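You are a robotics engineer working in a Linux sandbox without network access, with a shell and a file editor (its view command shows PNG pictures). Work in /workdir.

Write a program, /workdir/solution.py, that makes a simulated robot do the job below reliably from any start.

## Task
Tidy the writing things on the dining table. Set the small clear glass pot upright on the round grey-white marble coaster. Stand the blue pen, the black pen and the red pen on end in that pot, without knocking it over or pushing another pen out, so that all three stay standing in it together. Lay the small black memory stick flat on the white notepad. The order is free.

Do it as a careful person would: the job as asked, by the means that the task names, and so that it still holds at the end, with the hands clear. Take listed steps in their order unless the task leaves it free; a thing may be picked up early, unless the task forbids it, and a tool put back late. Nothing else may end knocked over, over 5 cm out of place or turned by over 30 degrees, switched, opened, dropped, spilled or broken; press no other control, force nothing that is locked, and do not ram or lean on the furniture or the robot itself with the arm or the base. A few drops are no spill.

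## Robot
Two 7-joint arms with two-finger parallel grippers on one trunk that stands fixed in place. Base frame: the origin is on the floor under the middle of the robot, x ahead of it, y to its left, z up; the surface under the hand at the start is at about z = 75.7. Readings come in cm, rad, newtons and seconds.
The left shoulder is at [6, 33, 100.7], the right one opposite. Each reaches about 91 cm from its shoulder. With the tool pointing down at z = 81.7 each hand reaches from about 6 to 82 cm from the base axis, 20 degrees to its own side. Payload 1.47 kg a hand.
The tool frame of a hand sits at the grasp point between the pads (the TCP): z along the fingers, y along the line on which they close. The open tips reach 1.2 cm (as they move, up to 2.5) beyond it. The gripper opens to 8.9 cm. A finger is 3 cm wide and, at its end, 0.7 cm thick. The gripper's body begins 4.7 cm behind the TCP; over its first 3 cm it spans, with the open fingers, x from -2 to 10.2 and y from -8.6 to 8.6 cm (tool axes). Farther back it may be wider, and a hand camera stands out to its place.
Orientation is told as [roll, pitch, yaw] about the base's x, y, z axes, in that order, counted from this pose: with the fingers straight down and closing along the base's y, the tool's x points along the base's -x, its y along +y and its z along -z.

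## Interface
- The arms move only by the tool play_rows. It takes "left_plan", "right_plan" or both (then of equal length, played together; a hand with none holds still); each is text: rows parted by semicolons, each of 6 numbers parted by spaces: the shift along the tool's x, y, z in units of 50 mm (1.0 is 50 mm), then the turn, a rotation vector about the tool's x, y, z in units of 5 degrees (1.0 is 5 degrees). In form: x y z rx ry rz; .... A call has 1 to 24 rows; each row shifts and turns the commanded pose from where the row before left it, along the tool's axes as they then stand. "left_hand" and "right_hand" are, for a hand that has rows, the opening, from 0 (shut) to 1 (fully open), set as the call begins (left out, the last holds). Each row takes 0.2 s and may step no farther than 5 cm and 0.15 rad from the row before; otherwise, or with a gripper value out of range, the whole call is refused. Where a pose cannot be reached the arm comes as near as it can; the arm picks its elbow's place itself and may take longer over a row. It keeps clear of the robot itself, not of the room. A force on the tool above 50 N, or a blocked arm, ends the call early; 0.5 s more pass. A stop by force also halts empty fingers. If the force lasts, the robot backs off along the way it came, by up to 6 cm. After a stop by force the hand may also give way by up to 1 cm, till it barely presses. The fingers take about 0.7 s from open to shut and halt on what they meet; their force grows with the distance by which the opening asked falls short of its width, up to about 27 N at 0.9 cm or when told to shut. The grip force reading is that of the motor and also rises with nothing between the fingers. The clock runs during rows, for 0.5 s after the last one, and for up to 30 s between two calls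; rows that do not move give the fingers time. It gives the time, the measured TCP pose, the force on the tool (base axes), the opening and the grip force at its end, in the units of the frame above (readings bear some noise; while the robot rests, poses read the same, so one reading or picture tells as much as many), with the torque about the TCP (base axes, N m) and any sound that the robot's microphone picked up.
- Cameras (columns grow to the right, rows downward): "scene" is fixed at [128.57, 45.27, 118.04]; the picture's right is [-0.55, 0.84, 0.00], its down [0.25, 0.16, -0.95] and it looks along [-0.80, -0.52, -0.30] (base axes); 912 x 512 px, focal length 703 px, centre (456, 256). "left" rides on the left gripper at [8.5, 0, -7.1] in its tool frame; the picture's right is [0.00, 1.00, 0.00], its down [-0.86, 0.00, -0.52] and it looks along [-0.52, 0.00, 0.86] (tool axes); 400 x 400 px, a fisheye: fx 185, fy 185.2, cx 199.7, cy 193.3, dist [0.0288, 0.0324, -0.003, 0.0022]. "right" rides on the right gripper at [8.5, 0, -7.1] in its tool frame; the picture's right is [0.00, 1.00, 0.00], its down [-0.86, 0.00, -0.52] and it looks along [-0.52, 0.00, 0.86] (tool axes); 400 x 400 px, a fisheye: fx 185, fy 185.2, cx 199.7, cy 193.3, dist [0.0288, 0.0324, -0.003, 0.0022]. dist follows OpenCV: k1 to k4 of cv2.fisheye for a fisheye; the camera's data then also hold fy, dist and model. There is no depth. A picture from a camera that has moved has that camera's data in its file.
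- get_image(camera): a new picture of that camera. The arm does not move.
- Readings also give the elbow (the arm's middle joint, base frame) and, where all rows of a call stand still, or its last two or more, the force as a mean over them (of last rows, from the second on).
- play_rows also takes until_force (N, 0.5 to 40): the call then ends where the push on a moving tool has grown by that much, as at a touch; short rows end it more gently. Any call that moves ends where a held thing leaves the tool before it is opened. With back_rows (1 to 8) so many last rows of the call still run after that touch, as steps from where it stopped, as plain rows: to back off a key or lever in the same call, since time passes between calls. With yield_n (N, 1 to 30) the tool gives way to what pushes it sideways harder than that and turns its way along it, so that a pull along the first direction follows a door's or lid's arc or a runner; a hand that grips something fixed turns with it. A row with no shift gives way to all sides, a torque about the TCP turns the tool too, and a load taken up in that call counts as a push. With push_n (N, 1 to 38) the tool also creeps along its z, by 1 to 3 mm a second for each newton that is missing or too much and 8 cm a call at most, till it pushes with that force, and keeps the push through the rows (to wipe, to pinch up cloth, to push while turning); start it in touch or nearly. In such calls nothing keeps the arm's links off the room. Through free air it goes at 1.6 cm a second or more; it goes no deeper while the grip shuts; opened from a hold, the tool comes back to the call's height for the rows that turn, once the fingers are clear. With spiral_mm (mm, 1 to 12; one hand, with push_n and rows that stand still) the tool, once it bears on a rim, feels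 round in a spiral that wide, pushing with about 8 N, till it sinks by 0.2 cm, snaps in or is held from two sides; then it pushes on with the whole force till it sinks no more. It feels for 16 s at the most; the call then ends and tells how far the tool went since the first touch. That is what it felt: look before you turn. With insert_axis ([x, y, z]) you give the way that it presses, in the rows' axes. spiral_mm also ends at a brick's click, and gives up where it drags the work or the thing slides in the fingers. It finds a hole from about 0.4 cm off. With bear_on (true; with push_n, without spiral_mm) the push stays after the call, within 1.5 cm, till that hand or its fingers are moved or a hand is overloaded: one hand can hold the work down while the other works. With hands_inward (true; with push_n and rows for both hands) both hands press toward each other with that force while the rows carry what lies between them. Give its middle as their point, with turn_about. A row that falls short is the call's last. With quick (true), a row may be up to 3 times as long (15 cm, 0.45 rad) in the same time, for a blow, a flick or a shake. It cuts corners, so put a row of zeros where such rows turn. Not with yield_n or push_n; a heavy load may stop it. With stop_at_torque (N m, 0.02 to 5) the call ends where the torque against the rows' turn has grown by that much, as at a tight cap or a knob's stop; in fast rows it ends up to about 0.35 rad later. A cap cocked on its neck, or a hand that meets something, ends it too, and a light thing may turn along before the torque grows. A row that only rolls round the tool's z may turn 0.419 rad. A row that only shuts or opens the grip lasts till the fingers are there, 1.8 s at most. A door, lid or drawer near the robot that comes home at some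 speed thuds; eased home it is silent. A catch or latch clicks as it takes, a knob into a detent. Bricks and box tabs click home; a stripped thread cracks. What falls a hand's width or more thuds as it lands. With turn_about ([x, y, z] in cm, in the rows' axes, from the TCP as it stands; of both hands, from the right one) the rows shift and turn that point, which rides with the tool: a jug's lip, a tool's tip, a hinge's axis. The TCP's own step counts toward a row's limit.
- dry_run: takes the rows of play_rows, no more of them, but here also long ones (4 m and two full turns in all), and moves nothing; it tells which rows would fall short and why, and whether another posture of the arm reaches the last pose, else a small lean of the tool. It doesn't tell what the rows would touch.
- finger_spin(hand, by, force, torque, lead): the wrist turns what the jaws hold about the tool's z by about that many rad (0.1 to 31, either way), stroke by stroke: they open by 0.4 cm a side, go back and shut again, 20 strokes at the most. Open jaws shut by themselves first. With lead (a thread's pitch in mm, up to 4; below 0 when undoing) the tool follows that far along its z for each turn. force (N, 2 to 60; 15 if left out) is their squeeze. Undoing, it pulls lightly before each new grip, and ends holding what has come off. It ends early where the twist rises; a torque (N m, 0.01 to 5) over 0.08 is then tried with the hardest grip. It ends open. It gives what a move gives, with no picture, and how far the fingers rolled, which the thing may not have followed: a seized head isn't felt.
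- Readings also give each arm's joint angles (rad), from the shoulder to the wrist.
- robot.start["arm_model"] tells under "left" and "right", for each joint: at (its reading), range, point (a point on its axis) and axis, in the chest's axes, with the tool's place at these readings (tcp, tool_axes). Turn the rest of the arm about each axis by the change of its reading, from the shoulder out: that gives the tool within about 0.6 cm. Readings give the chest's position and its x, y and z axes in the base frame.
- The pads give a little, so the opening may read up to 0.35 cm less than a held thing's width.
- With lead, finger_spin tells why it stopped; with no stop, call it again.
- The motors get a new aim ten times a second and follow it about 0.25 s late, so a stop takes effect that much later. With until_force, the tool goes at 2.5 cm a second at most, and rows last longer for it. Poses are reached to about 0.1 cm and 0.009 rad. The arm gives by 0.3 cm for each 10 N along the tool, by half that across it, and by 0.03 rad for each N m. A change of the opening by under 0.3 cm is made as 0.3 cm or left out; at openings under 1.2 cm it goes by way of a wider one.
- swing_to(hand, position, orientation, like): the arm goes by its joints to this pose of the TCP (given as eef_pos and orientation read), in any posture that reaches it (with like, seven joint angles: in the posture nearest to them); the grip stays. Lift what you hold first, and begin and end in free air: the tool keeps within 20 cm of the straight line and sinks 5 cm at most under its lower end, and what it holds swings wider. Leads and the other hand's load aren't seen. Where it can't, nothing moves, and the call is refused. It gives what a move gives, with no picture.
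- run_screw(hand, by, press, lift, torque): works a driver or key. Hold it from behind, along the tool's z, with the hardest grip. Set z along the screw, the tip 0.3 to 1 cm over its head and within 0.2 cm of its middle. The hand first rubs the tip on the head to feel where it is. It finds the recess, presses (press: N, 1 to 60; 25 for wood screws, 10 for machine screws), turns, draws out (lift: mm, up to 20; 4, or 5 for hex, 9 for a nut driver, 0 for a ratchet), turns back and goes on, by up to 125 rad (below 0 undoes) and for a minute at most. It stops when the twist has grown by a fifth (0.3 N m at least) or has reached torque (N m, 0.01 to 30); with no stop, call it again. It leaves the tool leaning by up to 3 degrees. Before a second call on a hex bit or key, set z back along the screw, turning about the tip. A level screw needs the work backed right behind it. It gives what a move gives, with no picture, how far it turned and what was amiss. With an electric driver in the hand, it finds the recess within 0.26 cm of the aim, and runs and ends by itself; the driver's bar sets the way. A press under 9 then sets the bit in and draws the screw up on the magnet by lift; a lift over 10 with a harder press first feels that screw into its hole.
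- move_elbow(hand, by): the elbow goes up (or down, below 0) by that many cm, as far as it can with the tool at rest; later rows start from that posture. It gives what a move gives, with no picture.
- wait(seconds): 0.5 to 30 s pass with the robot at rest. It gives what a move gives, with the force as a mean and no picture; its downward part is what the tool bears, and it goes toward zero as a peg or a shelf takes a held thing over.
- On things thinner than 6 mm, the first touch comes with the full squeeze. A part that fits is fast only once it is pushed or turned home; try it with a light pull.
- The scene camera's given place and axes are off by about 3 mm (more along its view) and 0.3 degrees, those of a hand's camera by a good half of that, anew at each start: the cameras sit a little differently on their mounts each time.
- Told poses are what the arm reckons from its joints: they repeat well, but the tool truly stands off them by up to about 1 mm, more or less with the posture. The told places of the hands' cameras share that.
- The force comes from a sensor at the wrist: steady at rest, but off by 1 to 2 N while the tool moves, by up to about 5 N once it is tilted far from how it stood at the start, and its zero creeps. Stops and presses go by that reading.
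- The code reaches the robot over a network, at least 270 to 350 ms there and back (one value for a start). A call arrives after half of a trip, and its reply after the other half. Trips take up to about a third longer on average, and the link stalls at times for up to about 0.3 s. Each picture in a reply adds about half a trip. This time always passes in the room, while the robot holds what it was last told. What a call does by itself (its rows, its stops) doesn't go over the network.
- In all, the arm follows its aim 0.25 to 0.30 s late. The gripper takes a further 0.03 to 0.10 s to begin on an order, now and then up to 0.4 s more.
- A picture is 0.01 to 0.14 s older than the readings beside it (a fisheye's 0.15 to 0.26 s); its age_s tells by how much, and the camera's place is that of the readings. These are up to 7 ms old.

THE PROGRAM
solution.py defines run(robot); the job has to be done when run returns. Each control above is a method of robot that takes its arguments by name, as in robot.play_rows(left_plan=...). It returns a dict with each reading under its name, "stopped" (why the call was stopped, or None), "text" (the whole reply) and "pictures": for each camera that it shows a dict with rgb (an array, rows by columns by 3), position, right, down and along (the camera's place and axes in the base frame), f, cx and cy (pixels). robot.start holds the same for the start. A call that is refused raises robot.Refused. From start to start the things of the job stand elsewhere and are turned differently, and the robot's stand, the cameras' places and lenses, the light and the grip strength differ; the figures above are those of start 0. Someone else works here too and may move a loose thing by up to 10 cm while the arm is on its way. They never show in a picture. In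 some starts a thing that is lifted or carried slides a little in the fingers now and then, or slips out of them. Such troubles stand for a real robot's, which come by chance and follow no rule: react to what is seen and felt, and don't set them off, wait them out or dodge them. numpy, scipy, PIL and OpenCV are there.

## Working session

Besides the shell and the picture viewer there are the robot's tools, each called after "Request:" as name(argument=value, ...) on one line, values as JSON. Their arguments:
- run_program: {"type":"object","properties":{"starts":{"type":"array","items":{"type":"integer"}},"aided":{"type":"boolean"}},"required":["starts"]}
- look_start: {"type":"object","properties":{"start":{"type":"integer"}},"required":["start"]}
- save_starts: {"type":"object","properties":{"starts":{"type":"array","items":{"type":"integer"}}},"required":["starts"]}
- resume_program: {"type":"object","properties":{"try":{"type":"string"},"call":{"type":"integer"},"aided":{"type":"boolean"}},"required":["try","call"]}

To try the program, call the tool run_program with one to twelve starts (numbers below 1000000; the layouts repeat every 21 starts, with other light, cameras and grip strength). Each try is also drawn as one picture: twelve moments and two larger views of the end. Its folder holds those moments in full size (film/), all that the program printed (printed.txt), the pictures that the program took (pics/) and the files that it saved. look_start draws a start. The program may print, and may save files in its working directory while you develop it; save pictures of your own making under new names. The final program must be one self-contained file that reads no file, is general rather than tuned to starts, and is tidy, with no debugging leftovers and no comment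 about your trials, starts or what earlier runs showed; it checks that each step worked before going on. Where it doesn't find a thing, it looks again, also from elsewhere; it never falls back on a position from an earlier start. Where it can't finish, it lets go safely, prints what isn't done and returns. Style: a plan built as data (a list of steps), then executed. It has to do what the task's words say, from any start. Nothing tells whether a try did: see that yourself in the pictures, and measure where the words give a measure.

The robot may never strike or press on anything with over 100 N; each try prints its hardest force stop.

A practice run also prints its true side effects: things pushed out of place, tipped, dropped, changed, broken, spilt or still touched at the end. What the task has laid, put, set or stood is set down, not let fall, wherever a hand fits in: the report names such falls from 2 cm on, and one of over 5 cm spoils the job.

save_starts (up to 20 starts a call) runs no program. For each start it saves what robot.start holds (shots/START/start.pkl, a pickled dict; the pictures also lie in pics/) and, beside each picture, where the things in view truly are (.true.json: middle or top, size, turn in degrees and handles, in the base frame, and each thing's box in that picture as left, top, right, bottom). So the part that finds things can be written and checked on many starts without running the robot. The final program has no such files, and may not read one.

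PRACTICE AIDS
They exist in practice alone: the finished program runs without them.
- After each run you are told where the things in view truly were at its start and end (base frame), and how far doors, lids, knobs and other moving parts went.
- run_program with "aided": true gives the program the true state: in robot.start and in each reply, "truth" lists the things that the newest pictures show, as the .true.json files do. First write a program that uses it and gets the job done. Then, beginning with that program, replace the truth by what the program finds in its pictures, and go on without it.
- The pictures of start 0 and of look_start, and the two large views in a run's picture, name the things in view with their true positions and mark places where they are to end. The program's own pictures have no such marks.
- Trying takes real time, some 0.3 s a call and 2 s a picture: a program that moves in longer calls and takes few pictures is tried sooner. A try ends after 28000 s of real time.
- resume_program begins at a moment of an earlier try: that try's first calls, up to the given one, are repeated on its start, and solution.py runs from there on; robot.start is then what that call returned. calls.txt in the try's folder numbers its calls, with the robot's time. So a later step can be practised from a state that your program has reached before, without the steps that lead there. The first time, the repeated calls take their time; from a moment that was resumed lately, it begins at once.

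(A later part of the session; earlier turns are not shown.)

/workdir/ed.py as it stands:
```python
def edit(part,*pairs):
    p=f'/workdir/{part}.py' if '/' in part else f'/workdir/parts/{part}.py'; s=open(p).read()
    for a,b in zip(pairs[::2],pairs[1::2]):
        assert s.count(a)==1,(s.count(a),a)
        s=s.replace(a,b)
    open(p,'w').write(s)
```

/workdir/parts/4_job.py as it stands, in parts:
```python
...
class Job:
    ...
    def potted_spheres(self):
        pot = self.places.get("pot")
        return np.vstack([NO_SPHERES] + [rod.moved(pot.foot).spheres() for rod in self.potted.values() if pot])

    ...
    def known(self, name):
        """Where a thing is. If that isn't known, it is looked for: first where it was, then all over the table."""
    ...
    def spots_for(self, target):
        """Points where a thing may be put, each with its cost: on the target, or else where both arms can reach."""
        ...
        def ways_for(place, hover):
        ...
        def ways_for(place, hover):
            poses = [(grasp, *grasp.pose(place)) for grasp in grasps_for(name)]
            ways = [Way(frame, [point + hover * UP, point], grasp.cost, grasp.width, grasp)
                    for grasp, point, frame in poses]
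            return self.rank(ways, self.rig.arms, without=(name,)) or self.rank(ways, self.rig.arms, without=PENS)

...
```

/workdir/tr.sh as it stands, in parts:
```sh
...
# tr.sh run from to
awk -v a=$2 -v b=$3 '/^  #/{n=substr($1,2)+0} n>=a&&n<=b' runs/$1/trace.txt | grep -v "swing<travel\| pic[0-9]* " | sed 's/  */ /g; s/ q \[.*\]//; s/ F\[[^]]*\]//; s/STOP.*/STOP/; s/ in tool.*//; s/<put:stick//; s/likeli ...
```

```bash
cd /workdir; sed -n 331,650p parts/4_job.py
```

```text
        arm.load, self.hold, self.failed = NO_SPHERES, None, []

    def put_back(self):
        """Set what is held down where it was taken."""
        hold, arm = self.hold, self.hold.arm
        if hold.rod:
            arm.rise(TABLE + 26 - arm.position[2])
            for way in arm.rate([Way(hold.frame, [hold.position + 15 * UP, hold.position])], self.obstacles(arm)):
                self.travel(arm, way.joints)
        arm.rise(hold.position[2] + CARRY_HEIGHT - arm.position[2])
        arm.slide(at_height(hold.position, arm.position[2]), frame=hold.frame)
        self.put_down()

    def put_down(self):
        """Set what is held down on whatever is below it."""
        self.check_hold()
        self.hold.arm.feel(at_height(self.hold.arm.position, TABLE))
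        self.let_go(self.hold.grasp.width)

    def recover(self):
        """After trouble: free the fingers and lift both hands off the table."""
        for way_out in (self.check_hold, self.put_back, self.put_down):
            try:
                if self.hold:
                    way_out()
            except Trouble as trouble:
                print(trouble)
        for arm in self.rig.arms:
            arm.rise(TABLE + 14 - arm.position[2])

    # ---- the stick and the pot

    def room_at(self, points, without=None):
        """How far points are from the nearest thing, seen from above."""
        return np.min([outside(name, place, points) for name, place in self.places.items() if name != without], 0)

    def spots_for(self, target):
        """Points where a thing may be put, each with its cost: on the target, or else where both arms can reach."""
        place, height = self.places[target], SHAPES[target][0][3]
        offsets = [(0, 0)] + ([(a, b) for a in (-5, 5) for b in (-2.5, 2.5)] if target == "notepad" else [])
        spots = [(place.point(a, b, height), math.hypot(a, b) / 5) for a, b in offsets]
        for x in (48, 56, 64, 72):
            row = np.array([(x, y, TABLE) for y in range(-12, 13, 2)])
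            room = self.room_at(row)
            if room.max() > 5.0:
                spots.append((row[room.argmax()], 20.0))
        return spots

    def put(self, name, target):
        """Take a thing and set it down on a flat target, carrying it low and level."""
        def ways_for(place, hover):
            ways, pens, spots = [], self.potted_spheres(), self.spots_for(target)
            grasps = [grasp for grasp in grasps_for(name) if not on_edge or grasp.grip_width == STICK_LENGTH]
            if name == "stick" and self.room_at(place.foot, without=name) < 5.5:
                grasps = off_centre(grasps)
            for grasp in grasps:
                point, frame = grasp.pose(place)
                hand = placed(hand_spheres(grasp.width), point + np.arange(0, hover, 1.5)[:, None] * UP, frame)
                if len(pens) and sphere_gaps(hand, pens).min() < 0.2:
                    continue
                for spot, cost in spots:
                    end, high = point + spot - place.foot, TABLE + CARRY_HEIGHT + point[2] - place.foot[2]
                    points = [point + hover * UP, point, at_height(point, high), at_height(end, high), end,
                              end + hover * UP]
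                    ways.append(Way(frame, points, grasp.cost + cost, grasp.width, grasp))
            return self.rank(ways, self.rig.arms, without=(name,))

        self.known(target)
        on_edge = self.known(name).on_edge
        if self.is_at(name, target):
            return
        way = self.take(name, ways_for)
        hold = self.hold
        arm, offset = hold.arm, hold.position - hold.origin.foot
        spot = way.points[4] - way.points[1] + hold.origin.foot
        self.carry(spot, target if spot[2] > TABLE + 0.4 else None, offset)
        foot = at_height(arm.position - offset, spot[2])
        if on_edge:
            self.roll_over(foot)
        self.let_go(hold.grasp.width)
        self.places[name] = Place(foot, hold.origin.heading)
        arm.rise(9.0)

    def roll_over(self, foot):
        """Roll the stick, held by its ends, off its narrow side, and rest it at this point again."""
        arm = self.hold.arm
        frames = arm.frame @ Rotation.from_euler("y", [[-50], [50]], degrees=True).as_matrix()
        ways = [Way(frame, [foot + up * UP - finger_reach(arm.width) * frame[:, 2] for up in (9.0, 1.2)], frame[2, 2])
                for frame in frames]
        arm.rise(9.0)
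        way = self.begin(self.rank(ways, [arm]), "lay the stick flat")
        arm.feel(way.points[1] - 2.0 * UP)

    def carry(self, spot, target, offset):
        """Carry what is held to a spot in short legs, watching it and the target, and lower it until it rests.

        The offset leads from the thing's foot to the TCP. A pot that slides down in the fingers could
        shove the coaster, so one leg ends where the pot has only just come over the coaster's edge.
        """
        arm, name = self.hold.arm, self.hold.name
        arm.slide(at_height(arm.position, TABLE + CARRY_HEIGHT + offset[2]), step=1.0)
        for _ in range(4 * TRIES):
            self.check_hold()
            if name == "pot":
                offset = arm.position - self.eyes.find_carried(arm.look(), arm.position - offset)
                arm.rise(TABLE + CARRY_HEIGHT + offset[2] - arm.position[2])
            if target and level_distance(arm.position - offset, spot) < 1.0:
                spot = spot + self.shift_of(target, arm.position - offset)
            distance = level_distance(arm.position - offset, spot)
            if distance < 1.0:
                touched = any(not arm.feel(spot + offset - depth * UP) for depth in (0.7, 1.6))
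                self.check_hold()
                if not touched:
                    raise Trouble(f"the {name} did not come to rest")
                return
            leg = distance if name != "pot" or distance < 7.5 else min(distance - 6.7, 14.0)
            over = at_height(spot + offset, arm.position[2])
            if not self.rank([Way(arm.frame, [arm.position, over, spot + offset], width=arm.width)], [arm],
                             from_here=True):
                raise Trouble(f"no clear way to set the {name} down")
            arm.slide(arm.position + (over - arm.position) * leg / distance, step=2.0)
        raise Trouble(f"the {name} did not get there")

    def shift_of(self, target, foot):
        """How far a target has moved, seen past the thing that is held over it with its foot at this point."""
        views, before = self.both_views(self.hold.arm), self.places[target].foot
        if self.hold.name == "pot":
            for view in views:
                view.hide(np.array([(*(foot + up * UP), POT_RADIUS) for up in (1.5, 3.0, 5.0)]))
        if not self.observe(target, views, 12.0):
            self.forget(target)
            raise Trouble(f"the {target} is no longer where it was")
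        return self.places[target].foot - before

    # ---- the pens

    def stand(self, name, target):
        """Pinch a pen near one end, turn it upright, lower it into the pot and let it lean there."""
        def ways_for(place, hover):
            poses = [(grasp, *grasp.pose(place)) for grasp in grasps_for(name)]
            ways = [Way(frame, [point + hover * UP, point], grasp.cost, grasp.width, grasp)
                    for grasp, point, frame in poses]
            return self.rank(ways, self.rig.arms, without=(name,)) or self.rank(ways, self.rig.arms, without=PENS)

        self.known(target)
        self.take(name, ways_for)
        hold, arm = self.hold, self.hold.arm
        sense = 1 if hold.grasp.turn == 0 else -1
        near, far = ((hold.origin.point(sense * half, up=PEN_RADIUS) - arm.position) @ arm.frame * [1, 0, 1]
                     for half in (-PEN_LENGTH / 2, PEN_LENGTH / 2))
        hold.rod = Rod(far, (near - far) / np.linalg.norm(near - far), sense > 0)
        arm.rise(9.0)
        for _ in range(3):
            self.check_hold()
            arm.load = hold.rod.spheres(9)
            ways = self.rank(self.ways_into_pot(LEANS), [arm], without=(target,))
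            way = self.begin(ways, f"bring the {name} to the pot")
            if self.insert(way):
                self.potted[name] = self.pen_in_hand().moved(-self.places[target].foot)
                self.let_go(RELEASE_WIDTH)
                back = arm.position - 3 * arm.frame[:, 2] + 1.5 * UP
                arm.slide(back, back + 8 * UP, step=1.5)
                return
            self.failed.append(way)
            axis = self.pen_in_hand().axis
            arm.slide(arm.position + axis * max((way.points[0] - arm.position) @ axis, 0.0), step=1.0)
        raise Trouble(f"the {name} would not go into the pot")

    def pen_in_hand(self):
        self.check_hold()
        return self.hold.rod.moved(self.hold.arm.position, self.hold.arm.frame)

    def ways_into_pot(self, leans):
        """Ways to lower the held pen into the pot, one for each lean (heading and angle) away from the hand.

        Let go there, the pen tips against the far side of the rim. Its lower end goes where pen and
        fingers keep farthest from the glass and the other pens: down to the floor if there is room,
        or else to a little above it.
        """
        rod, floor, depth = self.hold.rod, self.places["pot"].point(up=POT_FLOOR), POT_HEIGHT - POT_FLOOR
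        rim = np.column_stack([floor + depth * UP + 2.7 * bearing(np.arange(0, 360, 6.0)), np.full(60, 0.2)])
        others = np.vstack([rim, self.potted_spheres()]) + (0, 0, 0, BARREL_CORNER)
        fingers = hand_spheres(RELEASE_WIDTH)[:FINGER_SPHERES]
        tilt_in_hand = math.degrees(math.atan2(-rod.axis[2], -rod.axis[0]))
        spots = np.array([(a, b) for a, b in lattice((0.25, 0.1), 21) if math.hypot(a, b) < 2.2 and a < 0.3])
        shortfalls, ways = np.arange(4) * 0.5, []
        for heading, angle in leans:
            frame = tool_frame(heading + 180, angle + tilt_in_hand - 90)
            axis = frame @ rod.axis
            tcps = floor + spots @ [bearing(heading), bearing(heading + 90.0)] - frame @ rod.end
            pen = placed(rod.spheres(), tcps, frame)
            to_wall = np.where(pen[..., 2] < floor[2] + depth, POT_INSIDE - level_distance(pen, floor) - pen[..., 3], 9)
            to_fingers = sphere_gaps(placed(fingers, tcps[:, None] + np.outer((0, 2, 4), axis), frame), others)
            gaps = np.minimum(np.minimum(to_wall, sphere_gaps(pen, others)), to_fingers.min((1, 2))[:, None])
            room = np.stack([gaps[:, first:].min(1) for first in range(len(shortfalls))], 1)
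            worth = np.minimum(room, 0.8) - 0.12 * shortfalls - 0.05 * spots[:, :1] - 0.03 * np.abs(spots[:, 1:])
            best, short = np.unravel_index(worth.argmax(), worth.shape)
            if room[best, short] > -BRUSH:
                spread = sum(abs(wrapped(heading - heading_of(other.axis))) for other in self.potted.values())
                cost = -6 * worth[best, short] + (spread / 200 if self.potted else abs(wrapped(heading)) / 60)
                points = [tcps[best] + along * axis for along in (13.0, depth + 1.5, shortfalls[short])]
                ways.append(Way(frame, points, cost, RELEASE_WIDTH, (heading, angle)))
        return ways

    def insert(self, way):
        """Lower the held pen to just above the rim, then into the pot, aiming anew each time; tell whether it is in."""
        aim = self.line_up(way, pot_in_sight=False)
        if not aim or not way.arm.feel(aim.points[1], aim.frame, force=2.0):
            return False
        aim = self.line_up(way, pot_in_sight=True)
        return bool(aim) and self.lower(aim)

    def line_up(self, way, pot_in_sight):
        """Look at pen and pot and bring the pen in line; returns the way as it now has to be, or None."""
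        hold, arm, pot = self.hold, way.arm, self.places["pot"]
        self.check_hold()
        views = self.both_views(arm)
        hold.rod = self.eyes.find_held(hold.name, views, hold.rod, arm.position, arm.frame)
        if pot_in_sight:
            seen = self.eyes.find("pot", views, pot.foot, 12.0)
            if not seen or has_moved("pot", pot, seen, 0.9):
                self.forget("pot")
                raise Trouble("the pot is no longer where it was")
            aside = arm.frame[:, 1] * (1, 1, 0)  # from so low down, only the sideways place is seen well
            self.places["pot"] = Place(pot.foot + aside * ((seen.foot - pot.foot) @ aside))
        aims = self.rank(self.ways_into_pot([way.detail]), [arm], without=("pot",), from_here=True)
        if not aims or np.linalg.norm(aims[0].frame - arm.frame) > 0.35:
            return None
        aim = aims[0]
        axis, (_, over, end) = aim.frame @ hold.rod.axis, aim.points
        in_line = end + axis * max((arm.position - end) @ axis, (over - end) @ axis)
        if np.linalg.norm(in_line - arm.position) > 0.3:
            arm.slide(in_line, frame=aim.frame, step=1.0)
        return aim

    def lower(self, aim):
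        """Lower the pen by touch. If it catches on the rim, ease it inward; if on another pen, outward."""
        arm, end, pot = aim.arm, aim.points[2], self.places["pot"]
        for _ in range(3):
            axis = aim.frame @ self.hold.rod.axis
            if arm.feel(end + 1.5 * axis, aim.frame, force=1.5, step=0.3):
                arm.feel(end - 0.5 * axis, force=1.5, step=0.2)
            pen = self.pen_in_hand()
            height = pen.end[2] - pot.foot[2]
            if height < POT_FLOOR + 2.0:
                return True
            on_rim = height + PEN_CONE * pen.tip_down > POT_HEIGHT - 0.7
            ease = bearing(heading_of(pot.foot - pen.end)) * (0.18 if on_rim else -0.12)
            arm.slide(arm.position + 0.4 * axis + ease)
            end = end + ease
        return False


@dataclass
class Step:
    """One line of the plan: an action that brings a thing onto or into a target, once another step is done."""
    action: object
    thing: str
    target: str
    after: "Step" = None


def make_plan(job):
    """The stick and the pot go first; then the pens, those nearest to the pot while it is still empty."""
    def distance_to_coaster(pen):
        if pen not in job.places or "coaster" not in job.places:
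            return math.inf
        return level_distance(job.places[pen].foot, job.places["coaster"].foot)

    pot = Step(job.put, "pot", "coaster")
    pens = [Step(job.stand, pen, "pot", after=pot) for pen in sorted(PENS, key=distance_to_coaster)]
    return [Step(job.put, "stick", "notepad"), pot, *pens]


def attempt(job, action, *arguments):
    """Do something; after trouble, say so and get the hands free. Tells whether it went without trouble."""
    try:
        action(*arguments)
        return True
    except Trouble as trouble:
        print(trouble)
    try:
        job.recover()
    except Trouble as trouble:
        print(trouble)
    return False


def carry_out(job, plan):
    """Work through the plan, looking at each result, until a last look shows all of it done."""
    def is_done(step):
        return job.is_at(step.thing, step.target)

    for _ in range(3):
        for step in plan:
            for _ in range(3):
                if is_done(step) or step.after and not is_done(step.after):
                    break
                attempt(job, step.action, step.thing, step.target)
                attempt(job, job.inspect, step.thing, step.target)
        attempt(job, job.inspect, plan[0].thing, plan[0].target)
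        if all(map(is_done, plan)):
            break
    return [step for step in plan if not is_done(step)]


def run(robot):
    job = Job(robot)
    attempt(job, job.survey)
    for name in ("notepad", "coaster", "pot", "stick", *PENS):
        attempt(job, job.known, name)
    undone = carry_out(job, make_plan(job))
    for arm in job.rig.arms:
        attempt(job, job.park, arm)
    for step in undone:
        print(f"Not done: the {step.thing} is not {'in' if step.target == 'pot' else 'on'} the {step.target}.")
    if not undone:
        print("All done.")
```

```bash
cd /workdir; cat dev/edge.py; cat dev/logger.py; cat mockall.sh; cat crop.py; cat ed.py
```

```text
# ---- development only: let a thing fall at its target's edge, several times, to practise the recovery
EDGE_THING,EDGE_TARGET,EDGE_RANGE,EDGE_COUNT='stick','notepad',(-0.3,3.0),4
_carry=Job.carry; _DROPS=[]
def _c(self,spot,target,offset):
    if len(_DROPS)>=EDGE_COUNT or not target: return _carry(self,spot,target,offset)
    arm=self.hold.arm; rng=np.random.default_rng(int(abs(arm.position[0])*1000)); T=self.places[target]
    arm.slide(at_height(arm.position,TABLE+CARRY_HEIGHT+offset[2]),step=1.0)
    for _ in range(30):
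        d=rng.uniform(*EDGE_RANGE); line=T.foot+np.linspace(0,20,400)[:,None]*bearing(heading_of(self.hold.origin.foot-T.foot)+rng.uniform(-30,30))
        want=line[np.abs(outside(target,T,line)-d).argmin()]; turn=Rotation.from_euler('z',rng.uniform(-60,60)*(EDGE_THING=='stick'),degrees=True).as_matrix()
        goal=want+CARRY_HEIGHT*UP+turn@offset; q,ok=arm.chain.solve(goal[None],(turn@arm.frame)[None],arm.joints[None],20)
        if ok[0] and arm.chain.strain(q)[0]<0.5: break
    arm.slide(goal,frame=turn@arm.frame); arm.grip(8.9); arm.rise(8); arm.grip(0.); _DROPS.append(1)
    t=[t for t in self.rig.reading['truth'] if EDGE_THING in t['name']]
    print('DROP',self.rig.robot.n,round(d,1),*[t['tilt'] for t in t]); self.check_hold()
Job.carry=_c
def real_run(robot):
    job=Job(robot); attempt(job,job.survey)
    for _ in range(EDGE_COUNT+4):
        if job.is_at(EDGE_THING,EDGE_TARGET): break
        attempt(job,job.put,EDGE_THING,EDGE_TARGET); attempt(job,job.inspect,EDGE_THING,EDGE_TARGET)
    print('at target',job.is_at(EDGE_THING,EDGE_TARGET))

# ---- development logger
import pickle, time, traceback, sys
import builtins
TRACE=[]
def print(*a):
    line=' '.join(map(str,a)); TRACE.append(line)
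    if not line.startswith(' ') and TRACE.count(line)<3 or globals().get('VERBOSE'): builtins.print(line)
class Logged:
    def __init__(self, robot):
        self.r=robot; self.start=robot.start; self.Refused=robot.Refused; self.log=[]; self.last=robot.start; self.n=0; self.seen={}
        self.note(robot.start)
    def note(self, r):
        if 'note_truth' in globals(): note_truth(r)
    def __getattr__(self, name):
        def call(**k):
            f=sys._getframe(1); names=[]
            while f and len(names)<7:
                if f.f_code.co_name not in ('call','follow','attempt','carry_out','<genexpr>','run','real_run','<module>'): names.append(f.f_code.co_name)
                if 'name' in f.f_locals and isinstance(f.f_locals['name'],str) and f.f_code.co_name in('take','put','stand','known','inspect'): names[-1]+=':'+f.f_locals['name'].replace(' pen','')
                if f.f_code.co_name=='run': break
                f=f.f_back
            tag='<'.join(names[:5]); self.n+=1
            try: r=getattr(self.r,name)(**k)
            except self.Refused as e:
                print('  REFUSED',name,tag,e,{a:np.round(b,2).tolist() if isinstance(b,list) else b for a,b in k.items()},'from',self.last[k.get('hand','left')+'_joint angles']); raise
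            self.note(r)
            if name=='get_image':
                self.log.append((tag,k['camera'],r,self.last)); print(f'  #{self.n} pic{len(self.log)-1} {k["camera"]} {tag}')
            elif name!='dry_run':
                self.last=r; h=k.get('hand') or ('left' if 'left_plan' in k else 'right')
                like=f" dq {np.abs(np.array(k['like'])-r[h+'_joint angles']).max():.2f} q {np.round(k['like'],2).tolist()}" if 'like' in k else f" q {np.round(r[h+'_joint angles'],2).tolist()}"+(f" dq {np.abs(sys._getframe(3).f_locals['joints']-r[h+'_joint angles']).max():.2f}" if sys._getframe(3).f_code.co_name=='swing' else '') if tag.startswith('swing') else ''
                print(f'  #{self.n} t{r["time"]} {h[0]} {tag} {r[h+"_eef_pos"]} w{r[h+"_gripper_width"]} F{r[h+"_contact_force"]}{like}'+(' STOP '+r['stopped'][:110] if r['stopped'] else '')+(' SOUND '+str([l for l in r['text'].split('\n') if 'sound' in l.lower() or 'heard' in l.lower()]) if 'sound' in r['text'].lower() or 'heard' in r['text'].lower() else ''))
            if 'truth' in r:
                for i,t in enumerate(r['truth']):
                    key=(t['name'],[u['name'] for u in r['truth'][:i]].count(t['name'])); old=self.seen.get(key)
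                    if old and (np.abs(np.array(old['centre'])-t['centre']).max()>0.25 or abs(old['tilt']-t['tilt'])>2):
                        extra=''
                        if name!='get_image' and name!='dry_run':
                            R=Rotation.from_euler('xyz',r[h+'_orientation']).as_matrix()@TOOL_DOWN; d=R.T@(np.array(t['centre'])-r[h+'_eef_pos'])
                            if np.linalg.norm(d)<9: extra=f' in tool {d.round(2)}'
                        print('        *',key,t['centre'],t['yaw'],t['tilt'],t['foot_top_z'],extra); self.seen[key]=t
                    if not old: self.seen[key]=t
            return r
        return call
real_run=run
def run(robot):
    L=Logged(robot)
    try: real_run(L)
    finally:
        print('cpu',time.process_time())
        if getattr(robot,'mock',False) is not True: open('trace.txt','w').write('\n'.join(TRACE)+'\n'); pickle.dump([('start',c,robot.start,robot.start) for c in ('left','right') if c in robot.start.get('pictures',{})]+L.log,open('log.pkl','wb'))
# vision trace
_climb=climb; _B=[]
def climb(*a):
    r=_climb(*a); _B.append(round(float(r[1]),2)); return r
def _wrap(n):
    f=getattr(Eyes,n)
    def g(self,*a):
        _B.clear(); r0=r=f(self,*a); ok=''
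        if isinstance(r,tuple): r,ok=r[0],('' if r[1]>0 else 'UNSURE')+(' EDGE' if a[1] is globals().get('STICK_ON_EDGE') else '')
        d=None if r is None else (r.foot.round(2).tolist(),round(float(r.heading),1),round(float(r.slope),2)) if isinstance(r,Place) else (r.end.round(2).tolist(),r.axis.round(2).tolist(),r.tip_down) if isinstance(r,Rod) else r.round(2).tolist()
        print('      ~',n,a[0] if isinstance(a[0],str) else '',d,sorted(_B)[::-1][:4],ok); return r0
    setattr(Eyes,n,g)
for _n in ('likeliest','find_carried','find_held','find_potted'): _wrap(_n)
_lower=Job.lower
def _l(self,aim):
    pen=self.hold.rod.moved(aim.points[2]-self.places['pot'].foot,aim.frame)
    print('  ',self.hold.name,aim.arm.side,np.round([*aim.detail,aim.cost,pen.end[2]-POT_FLOOR],2)); return _lower(self,aim)
Job.lower=_l
#!/bin/bash
# usage: mockall.sh first last
cd /workdir; a=$1; b=$2; m=$(( (a+b)/2 ))
OMP_NUM_THREADS=1 python mock.py $(seq $a $m) > /tmp/m1.txt 2>&1 &
OMP_NUM_THREADS=1 python mock.py $(seq $((m+1)) $b) > /tmp/m2.txt 2>&1; wait
cat /tmp/m1.txt /tmp/m2.txt | sed 's/np.float64//g; s/\(\.[0-9][0-9]\)[0-9]*/\1/g; s/ pen//g' | cut -c1-${3:-330}
"""crop.py name run:i,i,... : crops round the true place of a thing"""
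import sys,pickle,numpy as np,cv2,data
G=data.env(); out=[]
for a in sys.argv[2:]:
    run,ii=a.split(':'); S=data.shots(G,'/workdir/runs/'+run)
    for i in map(int,ii.split(',')):
        s=S[i]; v=s.view(); p=np.array(s.T[sys.argv[1]]['centre']); u=v.project(p[None])[0]; w=int(185*11/np.linalg.norm(p-v.position))
        out.append(cv2.resize(cv2.getRectSubPix(s.pic['rgb'],(w,w),tuple(map(float,u))),(240,240),interpolation=cv2.INTER_CUBIC)); cv2.putText(out[-1],f'{run[:3]}s{run[9:]}:{i}',(2,14),0,0.5,(0,255,0))
while len(out)%5: out.append(out[0]*0)
cv2.imwrite('/tmp/crop.png',np.vstack([np.hstack(out[i:i+5]) for i in range(0,len(out),5)])[...,::-1])
def edit(part,*pairs):
    p=f'/workdir/{part}.py' if '/' in part else f'/workdir/parts/{part}.py'; s=open(p).read()
    for a,b in zip(pairs[::2],pairs[1::2]):
        assert s.count(a)==1,(s.count(a),a)
        s=s.replace(a,b)
    open(p,'w').write(s)
```

```bash
cd /workdir; for r in 031_start12 032_start0 033_start3; do echo == $r; grep -c . runs/$r/trace.txt; grep -n "roll_over" runs/$r/trace.txt | head -5; grep -n "memory stick" runs/$r/trace.txt | sed 's/ in tool.*//' | awk '{$1=$1};1' | cut -c1-110 | head -30; grep -v "^ " runs/$r/trace.txt; done
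```

```text
== 031_start12
187
42: * ('memory stick', 0) [55.1, -9.0, 76.7] 72.0 90 [75.7, 77.7]
44: * ('memory stick', 0) [55.1, -8.9, 79.7] 72.0 90 [78.7, 80.7]
46: * ('memory stick', 0) [57.1, -10.3, 79.7] 68.0 90 [78.7, 80.7]
48: * ('memory stick', 0) [58.3, -9.8, 76.6] 65.0 16 [75.5, 77.8]
76: * ('memory stick', 0) [58.4, -9.8, 79.1] 63.0 15 [77.9, 80.3]
78: * ('memory stick', 0) [57.2, -9.7, 79.0] 63.0 15 [77.9, 80.2]
80: * ('memory stick', 0) [54.0, -8.1, 76.2] 61.0 180 [75.7, 76.7]
107: * ('memory stick', 0) [53.9, -8.1, 79.2] 61.0 180 [78.7, 79.7]
109: * ('memory stick', 0) [55.6, -11.5, 79.2] 18.0 180 [78.7, 79.7]
111: * ('memory stick', 0) [56.1, -11.1, 76.2] 21.0 180 [75.7, 76.7]
138: * ('memory stick', 0) [55.4, -11.3, 76.2] 22.0 180 [75.7, 76.7]
140: * ('memory stick', 0) [55.4, -11.4, 79.2] 22.0 180 [78.7, 79.7]
142: * ('memory stick', 0) [55.9, -9.6, 79.2] -11.0 180 [78.7, 79.7]
144: * ('memory stick', 0) [55.9, -9.8, 76.2] -19.0 180 [75.7, 76.7]
170: * ('memory stick', 0) [55.8, -9.9, 79.1] -21.0 180 [78.6, 79.6]
172: * ('memory stick', 0) [62.0, -18.3, 79.1] -21.0 180 [78.6, 79.6]
177: * ('memory stick', 0) [62.1, -18.5, 77.0] -21.0 180 [76.5, 77.5]
DROP 29 1.4 16
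the stick slipped out of the fingers
DROP 47 1.3 180
the stick slipped out of the fingers
DROP 64 0.8 180
the stick slipped out of the fingers
DROP 82 2.3 180
the stick slipped out of the fingers
at target True
cpu 54.266010938
== 032_start0
218
71: * ('memory stick', 0) [69.9, -18.6, 76.7] 170.0 90 [75.7, 77.7]
73: * ('memory stick', 0) [69.9, -18.6, 79.7] 170.0 90 [78.7, 80.7]
75: * ('memory stick', 0) [63.5, -21.3, 79.6] 164.0 90 [78.6, 80.6]
77: * ('memory stick', 0) [63.6, -19.7, 76.2] 156.0 180 [75.7, 76.7]
104: * ('memory stick', 0) [63.7, -19.8, 76.4] 161.0 171 [75.5, 77.4]
106: * ('memory stick', 0) [63.6, -19.8, 79.2] 161.0 171 [78.2, 80.1]
108: * ('memory stick', 0) [66.3, -20.0, 79.5] -162.0 171 [78.5, 80.4]
110: * ('memory stick', 0) [66.0, -20.2, 76.2] 172.0 0 [75.7, 76.7]
136: * ('memory stick', 0) [66.6, -20.4, 76.2] 171.0 0 [75.7, 76.7]
138: * ('memory stick', 0) [66.6, -20.3, 79.2] 171.0 0 [78.7, 79.7]
140: * ('memory stick', 0) [60.7, -20.4, 79.3] 143.0 0 [78.8, 79.8]
142: * ('memory stick', 0) [60.3, -22.2, 76.2] -171.0 0 [75.7, 76.7]
169: * ('memory stick', 0) [60.3, -22.2, 79.2] -172.0 0 [78.7, 79.7]
171: * ('memory stick', 0) [59.8, -23.3, 79.2] -177.0 0 [78.7, 79.7]
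173: * ('memory stick', 0) [59.8, -23.1, 76.2] -175.0 0 [75.7, 76.7]
201: * ('memory stick', 0) [59.8, -23.2, 79.2] -176.0 0 [78.7, 79.8]
203: * ('memory stick', 0) [70.2, -32.2, 79.2] -176.0 0 [78.7, 79.7]
208: * ('memory stick', 0) [70.1, -32.3, 77.0] -176.0 0 [76.5, 77.5]
DROP 50 0.9 180
the stick slipped out of the fingers
DROP 68 2.0 0
the stick slipped out of the fingers
DROP 85 2.8 0
the stick slipped out of the fingers
DROP 102 2.8 0
the stick slipped out of the fingers
at target True
cpu 51.915151752
== 033_start3
301
43: * ('memory stick', 0) [65.4, -13.4, 79.5] -144.0 90 [78.5, 80.5]
45: * ('memory stick', 0) [63.4, -16.2, 79.8] -164.0 90 [78.8, 80.8]
47: * ('memory stick', 0) [63.6, -15.9, 77.5] -161.0 90 [76.5, 78.5]
150: * ('memory stick', 0) [64.7, -15.8, 77.5] -164.0 90 [76.5, 78.5]
153: * ('memory stick', 0) [64.4, -16.0, 79.0] -164.0 90 [78.0, 80.0]
155: * ('memory stick', 0) [59.0, -17.9, 79.6] 138.0 90 [78.6, 80.7]
157: * ('memory stick', 0) [57.2, -18.2, 76.2] -178.0 180 [75.7, 76.7]
203: * ('memory stick', 0) [57.1, -18.3, 79.3] -179.0 180 [78.8, 79.8]
205: * ('memory stick', 0) [62.3, -15.0, 79.1] -168.0 180 [78.6, 79.6]
207: * ('memory stick', 0) [62.2, -15.0, 76.2] -155.0 180 [75.7, 76.7]
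250: * ('memory stick', 0) [62.8, -14.7, 76.2] -153.0 180 [75.7, 76.7]
253: * ('memory stick', 0) [62.7, -14.8, 78.9] -153.0 180 [78.4, 79.4]
255: * ('memory stick', 0) [67.7, -12.1, 79.2] -124.0 180 [78.6, 79.7]
257: * ('memory stick', 0) [67.4, -12.1, 76.2] -141.0 180 [75.7, 76.7]
284: * ('memory stick', 0) [67.4, -12.2, 79.2] -143.0 180 [78.7, 79.7]
286: * ('memory stick', 0) [67.4, -27.3, 79.3] -143.0 180 [78.8, 79.8]
291: * ('memory stick', 0) [67.5, -27.3, 77.0] -143.0 180 [76.5, 77.5]
DROP 29 0.1 90
the stick slipped out of the fingers
could not get hold of the stick
DROP 95 1.8 180
the stick slipped out of the fingers
DROP 127 1.6 180
the stick slipped out of the fingers
DROP 153 1.8 180
the stick slipped out of the fingers
at target True
cpu 92.516753939
```

```bash
cd /workdir; grep -n "no longer" -B8 -A12 runs/023_start630012/trace.txt | sed 's/  */ /g; s/ q \[.*\]//' | cut -c1-170 | head -90
```

```text
grep: runs/023_start630012/trace.txt: No such file or directory
```

```bash
cd /workdir; ls runs/023_start630012 runs/023_start630012/pics | head -150 | tr '\n' ' '; cat runs/023_start630012/printed.txt; cut -c1-150 runs/023_start630012/calls.txt | sed -n 1,12p; cat data.py; cat ev9s.py
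```

```text
runs/023_start630012: calls.txt film film.png pics printed.txt solution.py  runs/023_start630012/pics: 000_left.json 000_left.png 000_right.json 000_right.png 000_scene.json 000_scene.png 002_left.json 002_left.png 005_left.json 005_left.png 010_right.json 010_right.png 013_right.json 013_right.png 017_left.json 017_left.png 020_left.json 020_left.png 022_left.json 022_left.png 025_left.json 025_left.png 033_left.json 033_left.png 034_right.json 034_right.png 040_left.json 040_left.png 043_left.json 043_left.png 045_left.json 045_left.png 048_left.json 048_left.png 053_left.json 053_left.png 057_left.json 057_left.png 059_left.json 059_left.png 060_left.json 060_left.png 061_right.json 061_right.png 067_left.json 067_left.png 070_left.json 070_left.png 072_left.json 072_left.png 075_left.json 075_left.png 081_left.json 081_left.png 082_right.json 082_right.png 085_left.json 085_left.png 086_right.json 086_right.png 094_left.json 094_left.png 100_right.json 100_right.png 102_right.json 102_right.png 105_right.json 105_right.png 108_right.json 108_right.png 110_right.json 110_right.png 113_right.json 113_right.png 120_right.json 120_right.png 121_left.json 121_left.png 123_right.json 123_right.png 124_left.json 124_left.png 136_right.json 136_right.png 138_right.json 138_right.png 141_right.json 141_right.png 143_right.json 143_right.png 145_right.json 145_right.png 152_right.json 152_right.png 153_left.json 153_left.png 155_right.json 155_right.png 156_left.json 156_left.png 168_right.json 168_right.png 170_right.json 170_right.png 172_right.json 172_right.png 175_right.json 175_right.png 177_right.json 177_right.png 183_right.json 183_right.png 184_left.json 184_left.png 187_right.json 187_right.png 188_left.json 188_left.png 199_right.json 199_right.png 203_left.json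 203_left.png 205_left.json 205_left.png 208_left.json 208_left.png 213_left.json 213_left.png 214_right.json 214_right.png 216_left.json 216_left.png 217_right.json 217_right.png 225_left.json 225_left.png 230_right.json 230_right.png 232_right.json 232_right.png 234_right.json the pot is no longer where it was
the pot is no longer where it was
the pot is no longer where it was
All done.
1 2.9 s swing_to
2 3.4 s get_image
3 6.4 s swing_to
4 6.8 s get_image
5 10.4 s swing_to
6 12.9 s swing_to
7 15.3 s swing_to
8 15.7 s get_image
9 18.4 s swing_to
10 18.8 s get_image
11 23.1 s swing_to
12 50.3 s swing_to
"""Logged pictures with their truth, for offline vision work."""
import pickle, glob, os, numpy as np, cv2
def env(parts=('1_head','2_vision','3_motion')):
    G={'__name__':'__main__'}; src=''.join(open(f'/workdir/parts/{p}.py').read() for p in parts); open('/tmp/env.py','w').write(src); exec(compile(src,'/tmp/env.py','exec'),G); return G
NAMES={'yoghurt pot':'pot','marble coaster':'coaster','memory stick':'stick','notepad':'notepad','fruit bowl':'bowl','comb':'comb','lip balm':'balm'}
PENS=("blue pen","black pen","red pen")
def named(truth):
    d={NAMES[t['name']]:t for t in truth if t['name'] in NAMES}; pens=[t for t in truth if t['name']=='pen']
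    if len(pens)==3: d.update(zip(PENS,pens))
    return d
def runs(pattern='0{09,10}'):
    return sorted(d for d in glob.glob('/workdir/runs/0*') if os.path.exists(d+'/log.pkl') and int(os.path.basename(d)[:3])>=9)
class Shot:
    def __init__(s,G,run,i,tag,cam,reply,last,start):
        s.G,s.run,s.i,s.tag,s.cam,s.pic,s.last,s.start=G,os.path.basename(run),i,tag.replace('look<',''),cam,reply['pictures'][cam],last,start
        s.T=named(reply.get('truth',[])); s._v=None
    def rig(s):
        class R: start=s.start
        rig=s.G['Rig'](R); rig.reading=s.last; return rig
    def arm(s): return s.rig().arms[s.cam=='right']
    def view(s):
        if s._v is None:
            s._v=s.G['View'](s.pic); s._v.position=s.cal[0].copy(); s._v.free=cv2.imdecode(s.cal[1],-1).astype(np.float32)/20
        return s._v
    def __repr__(s): return f'{s.run}:{s.i}'
def shots(G,run):
    log=pickle.load(open(run+'/log.pkl','rb'))
    for e in log:
        for p in e[2]['pictures'].values():
            if p['rgb'].ndim<3: p['rgb']=cv2.imdecode(p['rgb'],-1)
    S=[Shot(G,run,i,*e,log[0][2]) for i,e in enumerate(log)]
    if not os.path.exists(run+'/cal.pkl'):
        rig=S[0].rig(); cal=[]
        for s in S:
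            rig.reading=s.last; v=rig.arms[s.cam=='right'].view(s.pic); cal.append((v.position,cv2.imencode('.png',(v.free*20).astype(np.uint16))[1]))
        pickle.dump(cal,open(run+'/cal.pkl','wb'))
    for s,c in zip(S,pickle.load(open(run+'/cal.pkl','rb'))): s.cal=c
    return S
def spy(G):
    """Records the best match of each search, and lets every search succeed."""
    real=G['climb']; G['BEST']=[]
    def climb(*a):
        r=real(*a); G['BEST'].append(r[1]); return r
    G['climb']=climb; G['LEAST']={n:p.least for n,p in G['PATTERNS'].items()}
    for p in G['PATTERNS'].values(): p.least=-9
def best(G):
    b=max(G['BEST']); G['BEST'].clear(); return b
def places(G,T): return {n:G['Place'](np.array([*t['centre'][:2],t['foot_top_z'][0]]),float(t['yaw'])+(90 if n=='notepad' else 0)) for n,t in T.items()}
def true_rods(G,t):
    """Both readings (tip down, tip up) of a pen's truth."""
    h=t['foot_top_z'][1]-t['foot_top_z'][0]; UP=G['UP']; Rod=G['Rod']
    e=np.radians(np.arange(0,85,0.25)); e=e[np.argmin(np.abs(12*np.sin(e)+1.3*np.cos(e)-h))]
    if abs(np.degrees(e)-t['tilt'])<3 or h>11.85 and t['tilt']>70: e=np.radians(t['tilt'])
    a=-G['bearing'](float(t['yaw']))*np.cos(e)+UP*np.sin(e); c=np.array(t['centre']); m=a*[-1,-1,1]
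    return Rod(c-6*a,a,True),Rod(c-6*m,m,False)
import pickle,numpy as np
R=pickle.load(open('/tmp/a.pkl','rb'))+pickle.load(open('/tmp/b.pkl','rb')); A=np.array([r[1:] for r in R]); np.set_printoptions(precision=2,suppress=True,linewidth=150)
print('false flat',np.sort(A[:,6])[-8:],'false edge',np.sort(A[:,9])[-8:],[R[i][0] for i in np.argsort(A[:,9])[-3:]])
near=(A[:,2]<16)&(A[:,3]>2)
for n,m in(('flat',near&((A[:,0]<3)|(A[:,0]>170))),('aslant',near&(A[:,0]>3)&(A[:,0]<60))):
    print(n,m.sum(),'flat',np.percentile(A[m,4],[0,5,25,50]),'edge',np.percentile(A[m,7],[50,95,100]))
for r in sorted([r for r in R if 60<r[1]<120 and r[3]<20],key=lambda r:r[2]): print(r[0],np.array(r[2:]))
```

```bash
cd /workdir; sed -n 47,152p runs/033_start3/trace.txt | grep "likeliest stick\|feel\|close_on" | sed 's/  */ /g; s/ q \[.*\]//; s/ F\[[^]]*\]//' | cut -c1-130 | head -60
```

```text
 ~ likeliest stick ([64.28, -15.66, 76.5], 194.2, 0.0) [1.16, 1.09, 0.99, 0.94] 
 ~ likeliest stick ([64.21, -15.7, 76.5], 197.6, 0.0) [0.94, 0.93, 0.57, 0.56] EDGE
 ~ likeliest stick ([64.33, -16.17, 76.5], 197.2, 0.0) [0.94, 0.94, 0.91, 0.81] UNSURE
 ~ likeliest stick ([63.81, -15.94, 76.5], 17.2, 0.0) [1.05, 1.05, 1.05, 0.62] EDGE
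 #36 t251.5 r slide<feel<take:stick<put:stick [63.84, -15.89, 84.7] w4.2
 #37 t253.7 r slide<feel<take:stick<put:stick [63.79, -16.01, 83.75] w4.2
 ~ likeliest stick ([65.04, -15.93, 76.5], 197.2, 0.0) [0.92, 0.84, 0.84, 0.64] UNSURE
 ~ likeliest stick ([64.83, -15.6, 76.5], 200.6, 0.0) [1.12, 1.1, 1.07, 0.89] EDGE
 ~ likeliest stick ([64.29, -16.24, 76.5], 197.8, 0.0) [0.96, 0.96, 0.92, 0.79] UNSURE
 ~ likeliest stick ([63.75, -15.95, 76.5], 18.4, 0.0) [1.04, 1.03, 1.01, 0.76] EDGE
 #42 t270.9 r slide<feel<take:stick<put:stick [64.14, -15.87, 84.92] w4.2
 #43 t273.4 r slide<feel<take:stick<put:stick [63.88, -15.9, 83.99] w4.2
 ~ likeliest stick ([65.05, -16.07, 76.5], 197.8, 0.0) [0.87, 0.81, 0.81, 0.61] UNSURE
 ~ likeliest stick ([64.59, -15.74, 76.5], 199.4, 0.0) [1.12, 1.11, 1.08, 0.88] EDGE
 ~ likeliest stick ([64.28, -16.25, 76.5], 197.6, 0.0) [0.96, 0.96, 0.94, 0.81] UNSURE
 ~ likeliest stick ([63.84, -15.94, 76.5], 18.2, 0.0) [0.99, 0.99, 0.98, 0.71] EDGE
 #48 t290.8 r slide<feel<take:stick<put:stick [64.0, -15.9, 84.71] w4.2
 #49 t293.2 r slide<feel<take:stick<put:stick [63.73, -15.93, 83.68] w4.2
 ~ likeliest stick ([65.02, -16.08, 76.5], 197.6, 0.0) [0.89, 0.83, 0.83, 0.6] UNSURE
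 ~ likeliest stick ([64.78, -15.71, 76.5], 200.0, 0.0) [1.13, 1.11, 1.1, 0.75] EDGE
 ~ likeliest stick ([64.3, -16.17, 76.5], 197.2, 0.0) [0.97, 0.96, 0.93, 0.81] UNSURE
 ~ likeliest stick ([63.8, -15.88, 76.5], 17.8, 0.0) [0.94, 0.94, 0.93, 0.69] EDGE
 #54 t310.5 r slide<feel<take:stick<put:stick [64.01, -15.78, 84.68] w4.2
 #55 t312.9 r slide<feel<take:stick<put:stick [63.81, -15.82, 83.64] w4.2
 ~ likeliest stick ([65.03, -16.08, 76.5], 199.4, 0.0) [0.87, 0.83, 0.82, 0.65] UNSURE
 ~ likeliest stick ([64.81, -15.66, 76.5], 199.4, 0.0) [1.13, 1.11, 1.09, 0.77] EDGE
 ~ likeliest stick ([64.33, -16.19, 76.5], 197.0, 0.0) [1.0, 1.0, 0.96, 0.82] 
 ~ likeliest stick ([63.79, -15.93, 76.5], 17.8, 0.0) [0.99, 0.99, 0.97, 0.7] EDGE
 #60 t329.5 r slide<feel<take:stick<put:stick [64.08, -15.88, 84.65] w4.2
 #61 t332.0 r slide<feel<take:stick<put:stick [63.88, -15.9, 83.64] w4.2
 ~ likeliest stick ([65.02, -16.07, 76.5], 199.4, 0.0) [0.9, 0.82, 0.82, 0.6] UNSURE
 ~ likeliest stick ([64.81, -15.67, 76.5], 199.4, 0.0) [1.15, 1.13, 1.1, 0.71] EDGE
 ~ likeliest stick ([64.27, -15.62, 76.5], 192.6, 0.0) [1.25, 1.2, 1.04, 0.93] 
 ~ likeliest stick ([63.98, -15.46, 76.43], 190.2, -0.26) [0.83, 0.82, 0.53, 0.53] UNSURE EDGE
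 ~ likeliest stick ([64.33, -16.19, 76.5], 196.6, 0.0) [0.94, 0.94, 0.92, 0.81] UNSURE
 ~ likeliest stick ([63.8, -15.97, 76.5], 16.6, 0.0) [1.03, 1.03, 1.03, 0.71] EDGE
 #70 t354.0 r slide<feel<take:stick<put:stick [63.9, -15.97, 84.76] w4.2
 #71 t356.3 r slide<feel<take:stick<put:stick [63.79, -15.97, 83.74] w4.2
 ~ likeliest stick ([65.06, -15.88, 76.5], 196.6, 0.0) [0.91, 0.86, 0.86, 0.75] UNSURE
 ~ likeliest stick ([64.41, -15.71, 76.5], 199.4, 0.0) [1.12, 1.08, 1.08, 0.86] EDGE
 #73 t359.6 r slide<feel<take:stick<put:stick [63.88, -15.75, 83.29] w4.2
 #74 t360.6 r slide<feel<take:stick<put:stick [63.9, -15.88, 83.38] w4.2
 #75 t361.7 r slide<feel<take:stick<put:stick [63.9, -15.88, 83.37] w4.2
 #76 t362.7 r slide<feel<take:stick<put:stick [63.9, -15.88, 83.38] w4.2
 ~ likeliest stick ([64.28, -15.74, 76.5], 193.0, 0.0) [1.24, 1.24, 1.14, 0.95] 
 ~ likeliest stick ([64.27, -15.62, 76.5], 198.8, 0.0) [0.85, 0.85, 0.84, 0.55] UNSURE EDGE
 #84 t381.5 r slide<feel<take:stick<put:stick [64.3, -15.78, 82.9] w8.2
 ~ likeliest stick ([64.19, -15.61, 76.5], 193.0, 0.0) [1.19, 1.19, 1.08, 0.86] 
 ~ likeliest stick ([64.28, -15.46, 76.5], 194.8, 0.0) [0.76, 0.75, 0.74, 0.53] UNSURE EDGE
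 #86 t384.6 r slide<feel<take:stick<put:stick [64.14, -15.59, 80.19] w8.2
 ~ likeliest stick ([64.27, -15.46, 76.5], 197.6, 0.0) [1.16, 1.1, 0.97, 0.96] 
 ~ likeliest stick ([64.38, -15.35, 76.5], 197.6, 0.0) [0.81, 0.65, 0.62, 0.59] UNSURE EDGE
 #88 t388.2 r slide<feel<close_on<take:stick<put:stick [64.31, -15.46, 77.29] w8.2 STOP stopped in row 6 (right hand): the force o
 #89 t389.2 r slide<close_on<take:stick<put:stick [64.25, -15.46, 78.04] w8.2
 #90 t391.4 r grip<close_on<take:stick<put:stick [64.55, -15.27, 78.75] w5.52
```

```bash
cd /workdir; python - <<'E'
from ed import edit
edit('4_job','''        def ways_for(place, hover):
            ways, pens, spots = [], self.potted_spheres(), self.spots_for(target)
''','''        def ways_for(place, hover):
            nonlocal on_edge
            on_edge |= place.on_edge  # seen from its side, a stick on edge looks like a flat one
            ways, pens, spots = [], self.potted_spheres(), self.spots_for(target)
''','''        on_edge = self.known(name).on_edge
''','''        on_edge = self.known(name).on_edge
''')
E
ls runs/023_start630012/pics | grep png | tr '\n' ' ' | cut -c900-; python - <<'E'
import cv2,numpy as np
d='/workdir/runs/023_start630012/pics/'
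n=['094_left','100_right','102_right','123_right','124_left','136_right','138_right','155_right','156_left','187_right','188_left','216_left']
im=[cv2.imread(d+x+'.png') for x in n]
for i,x in zip(im,n): cv2.putText(i,x,(4,16),0,0.55,(0,255,0),2)
cv2.imwrite('/tmp/m.png',np.vstack([np.hstack(im[i:i+4]) for i in (0,4,8)]))
E
```

```text
.png 225_left.png 230_right.png 232_right.png 234_right.png 236_right.png 239_right.png 245_right.png 246_left.png 248_right.png 249_left.png 256_right.png 258_right.png 
```

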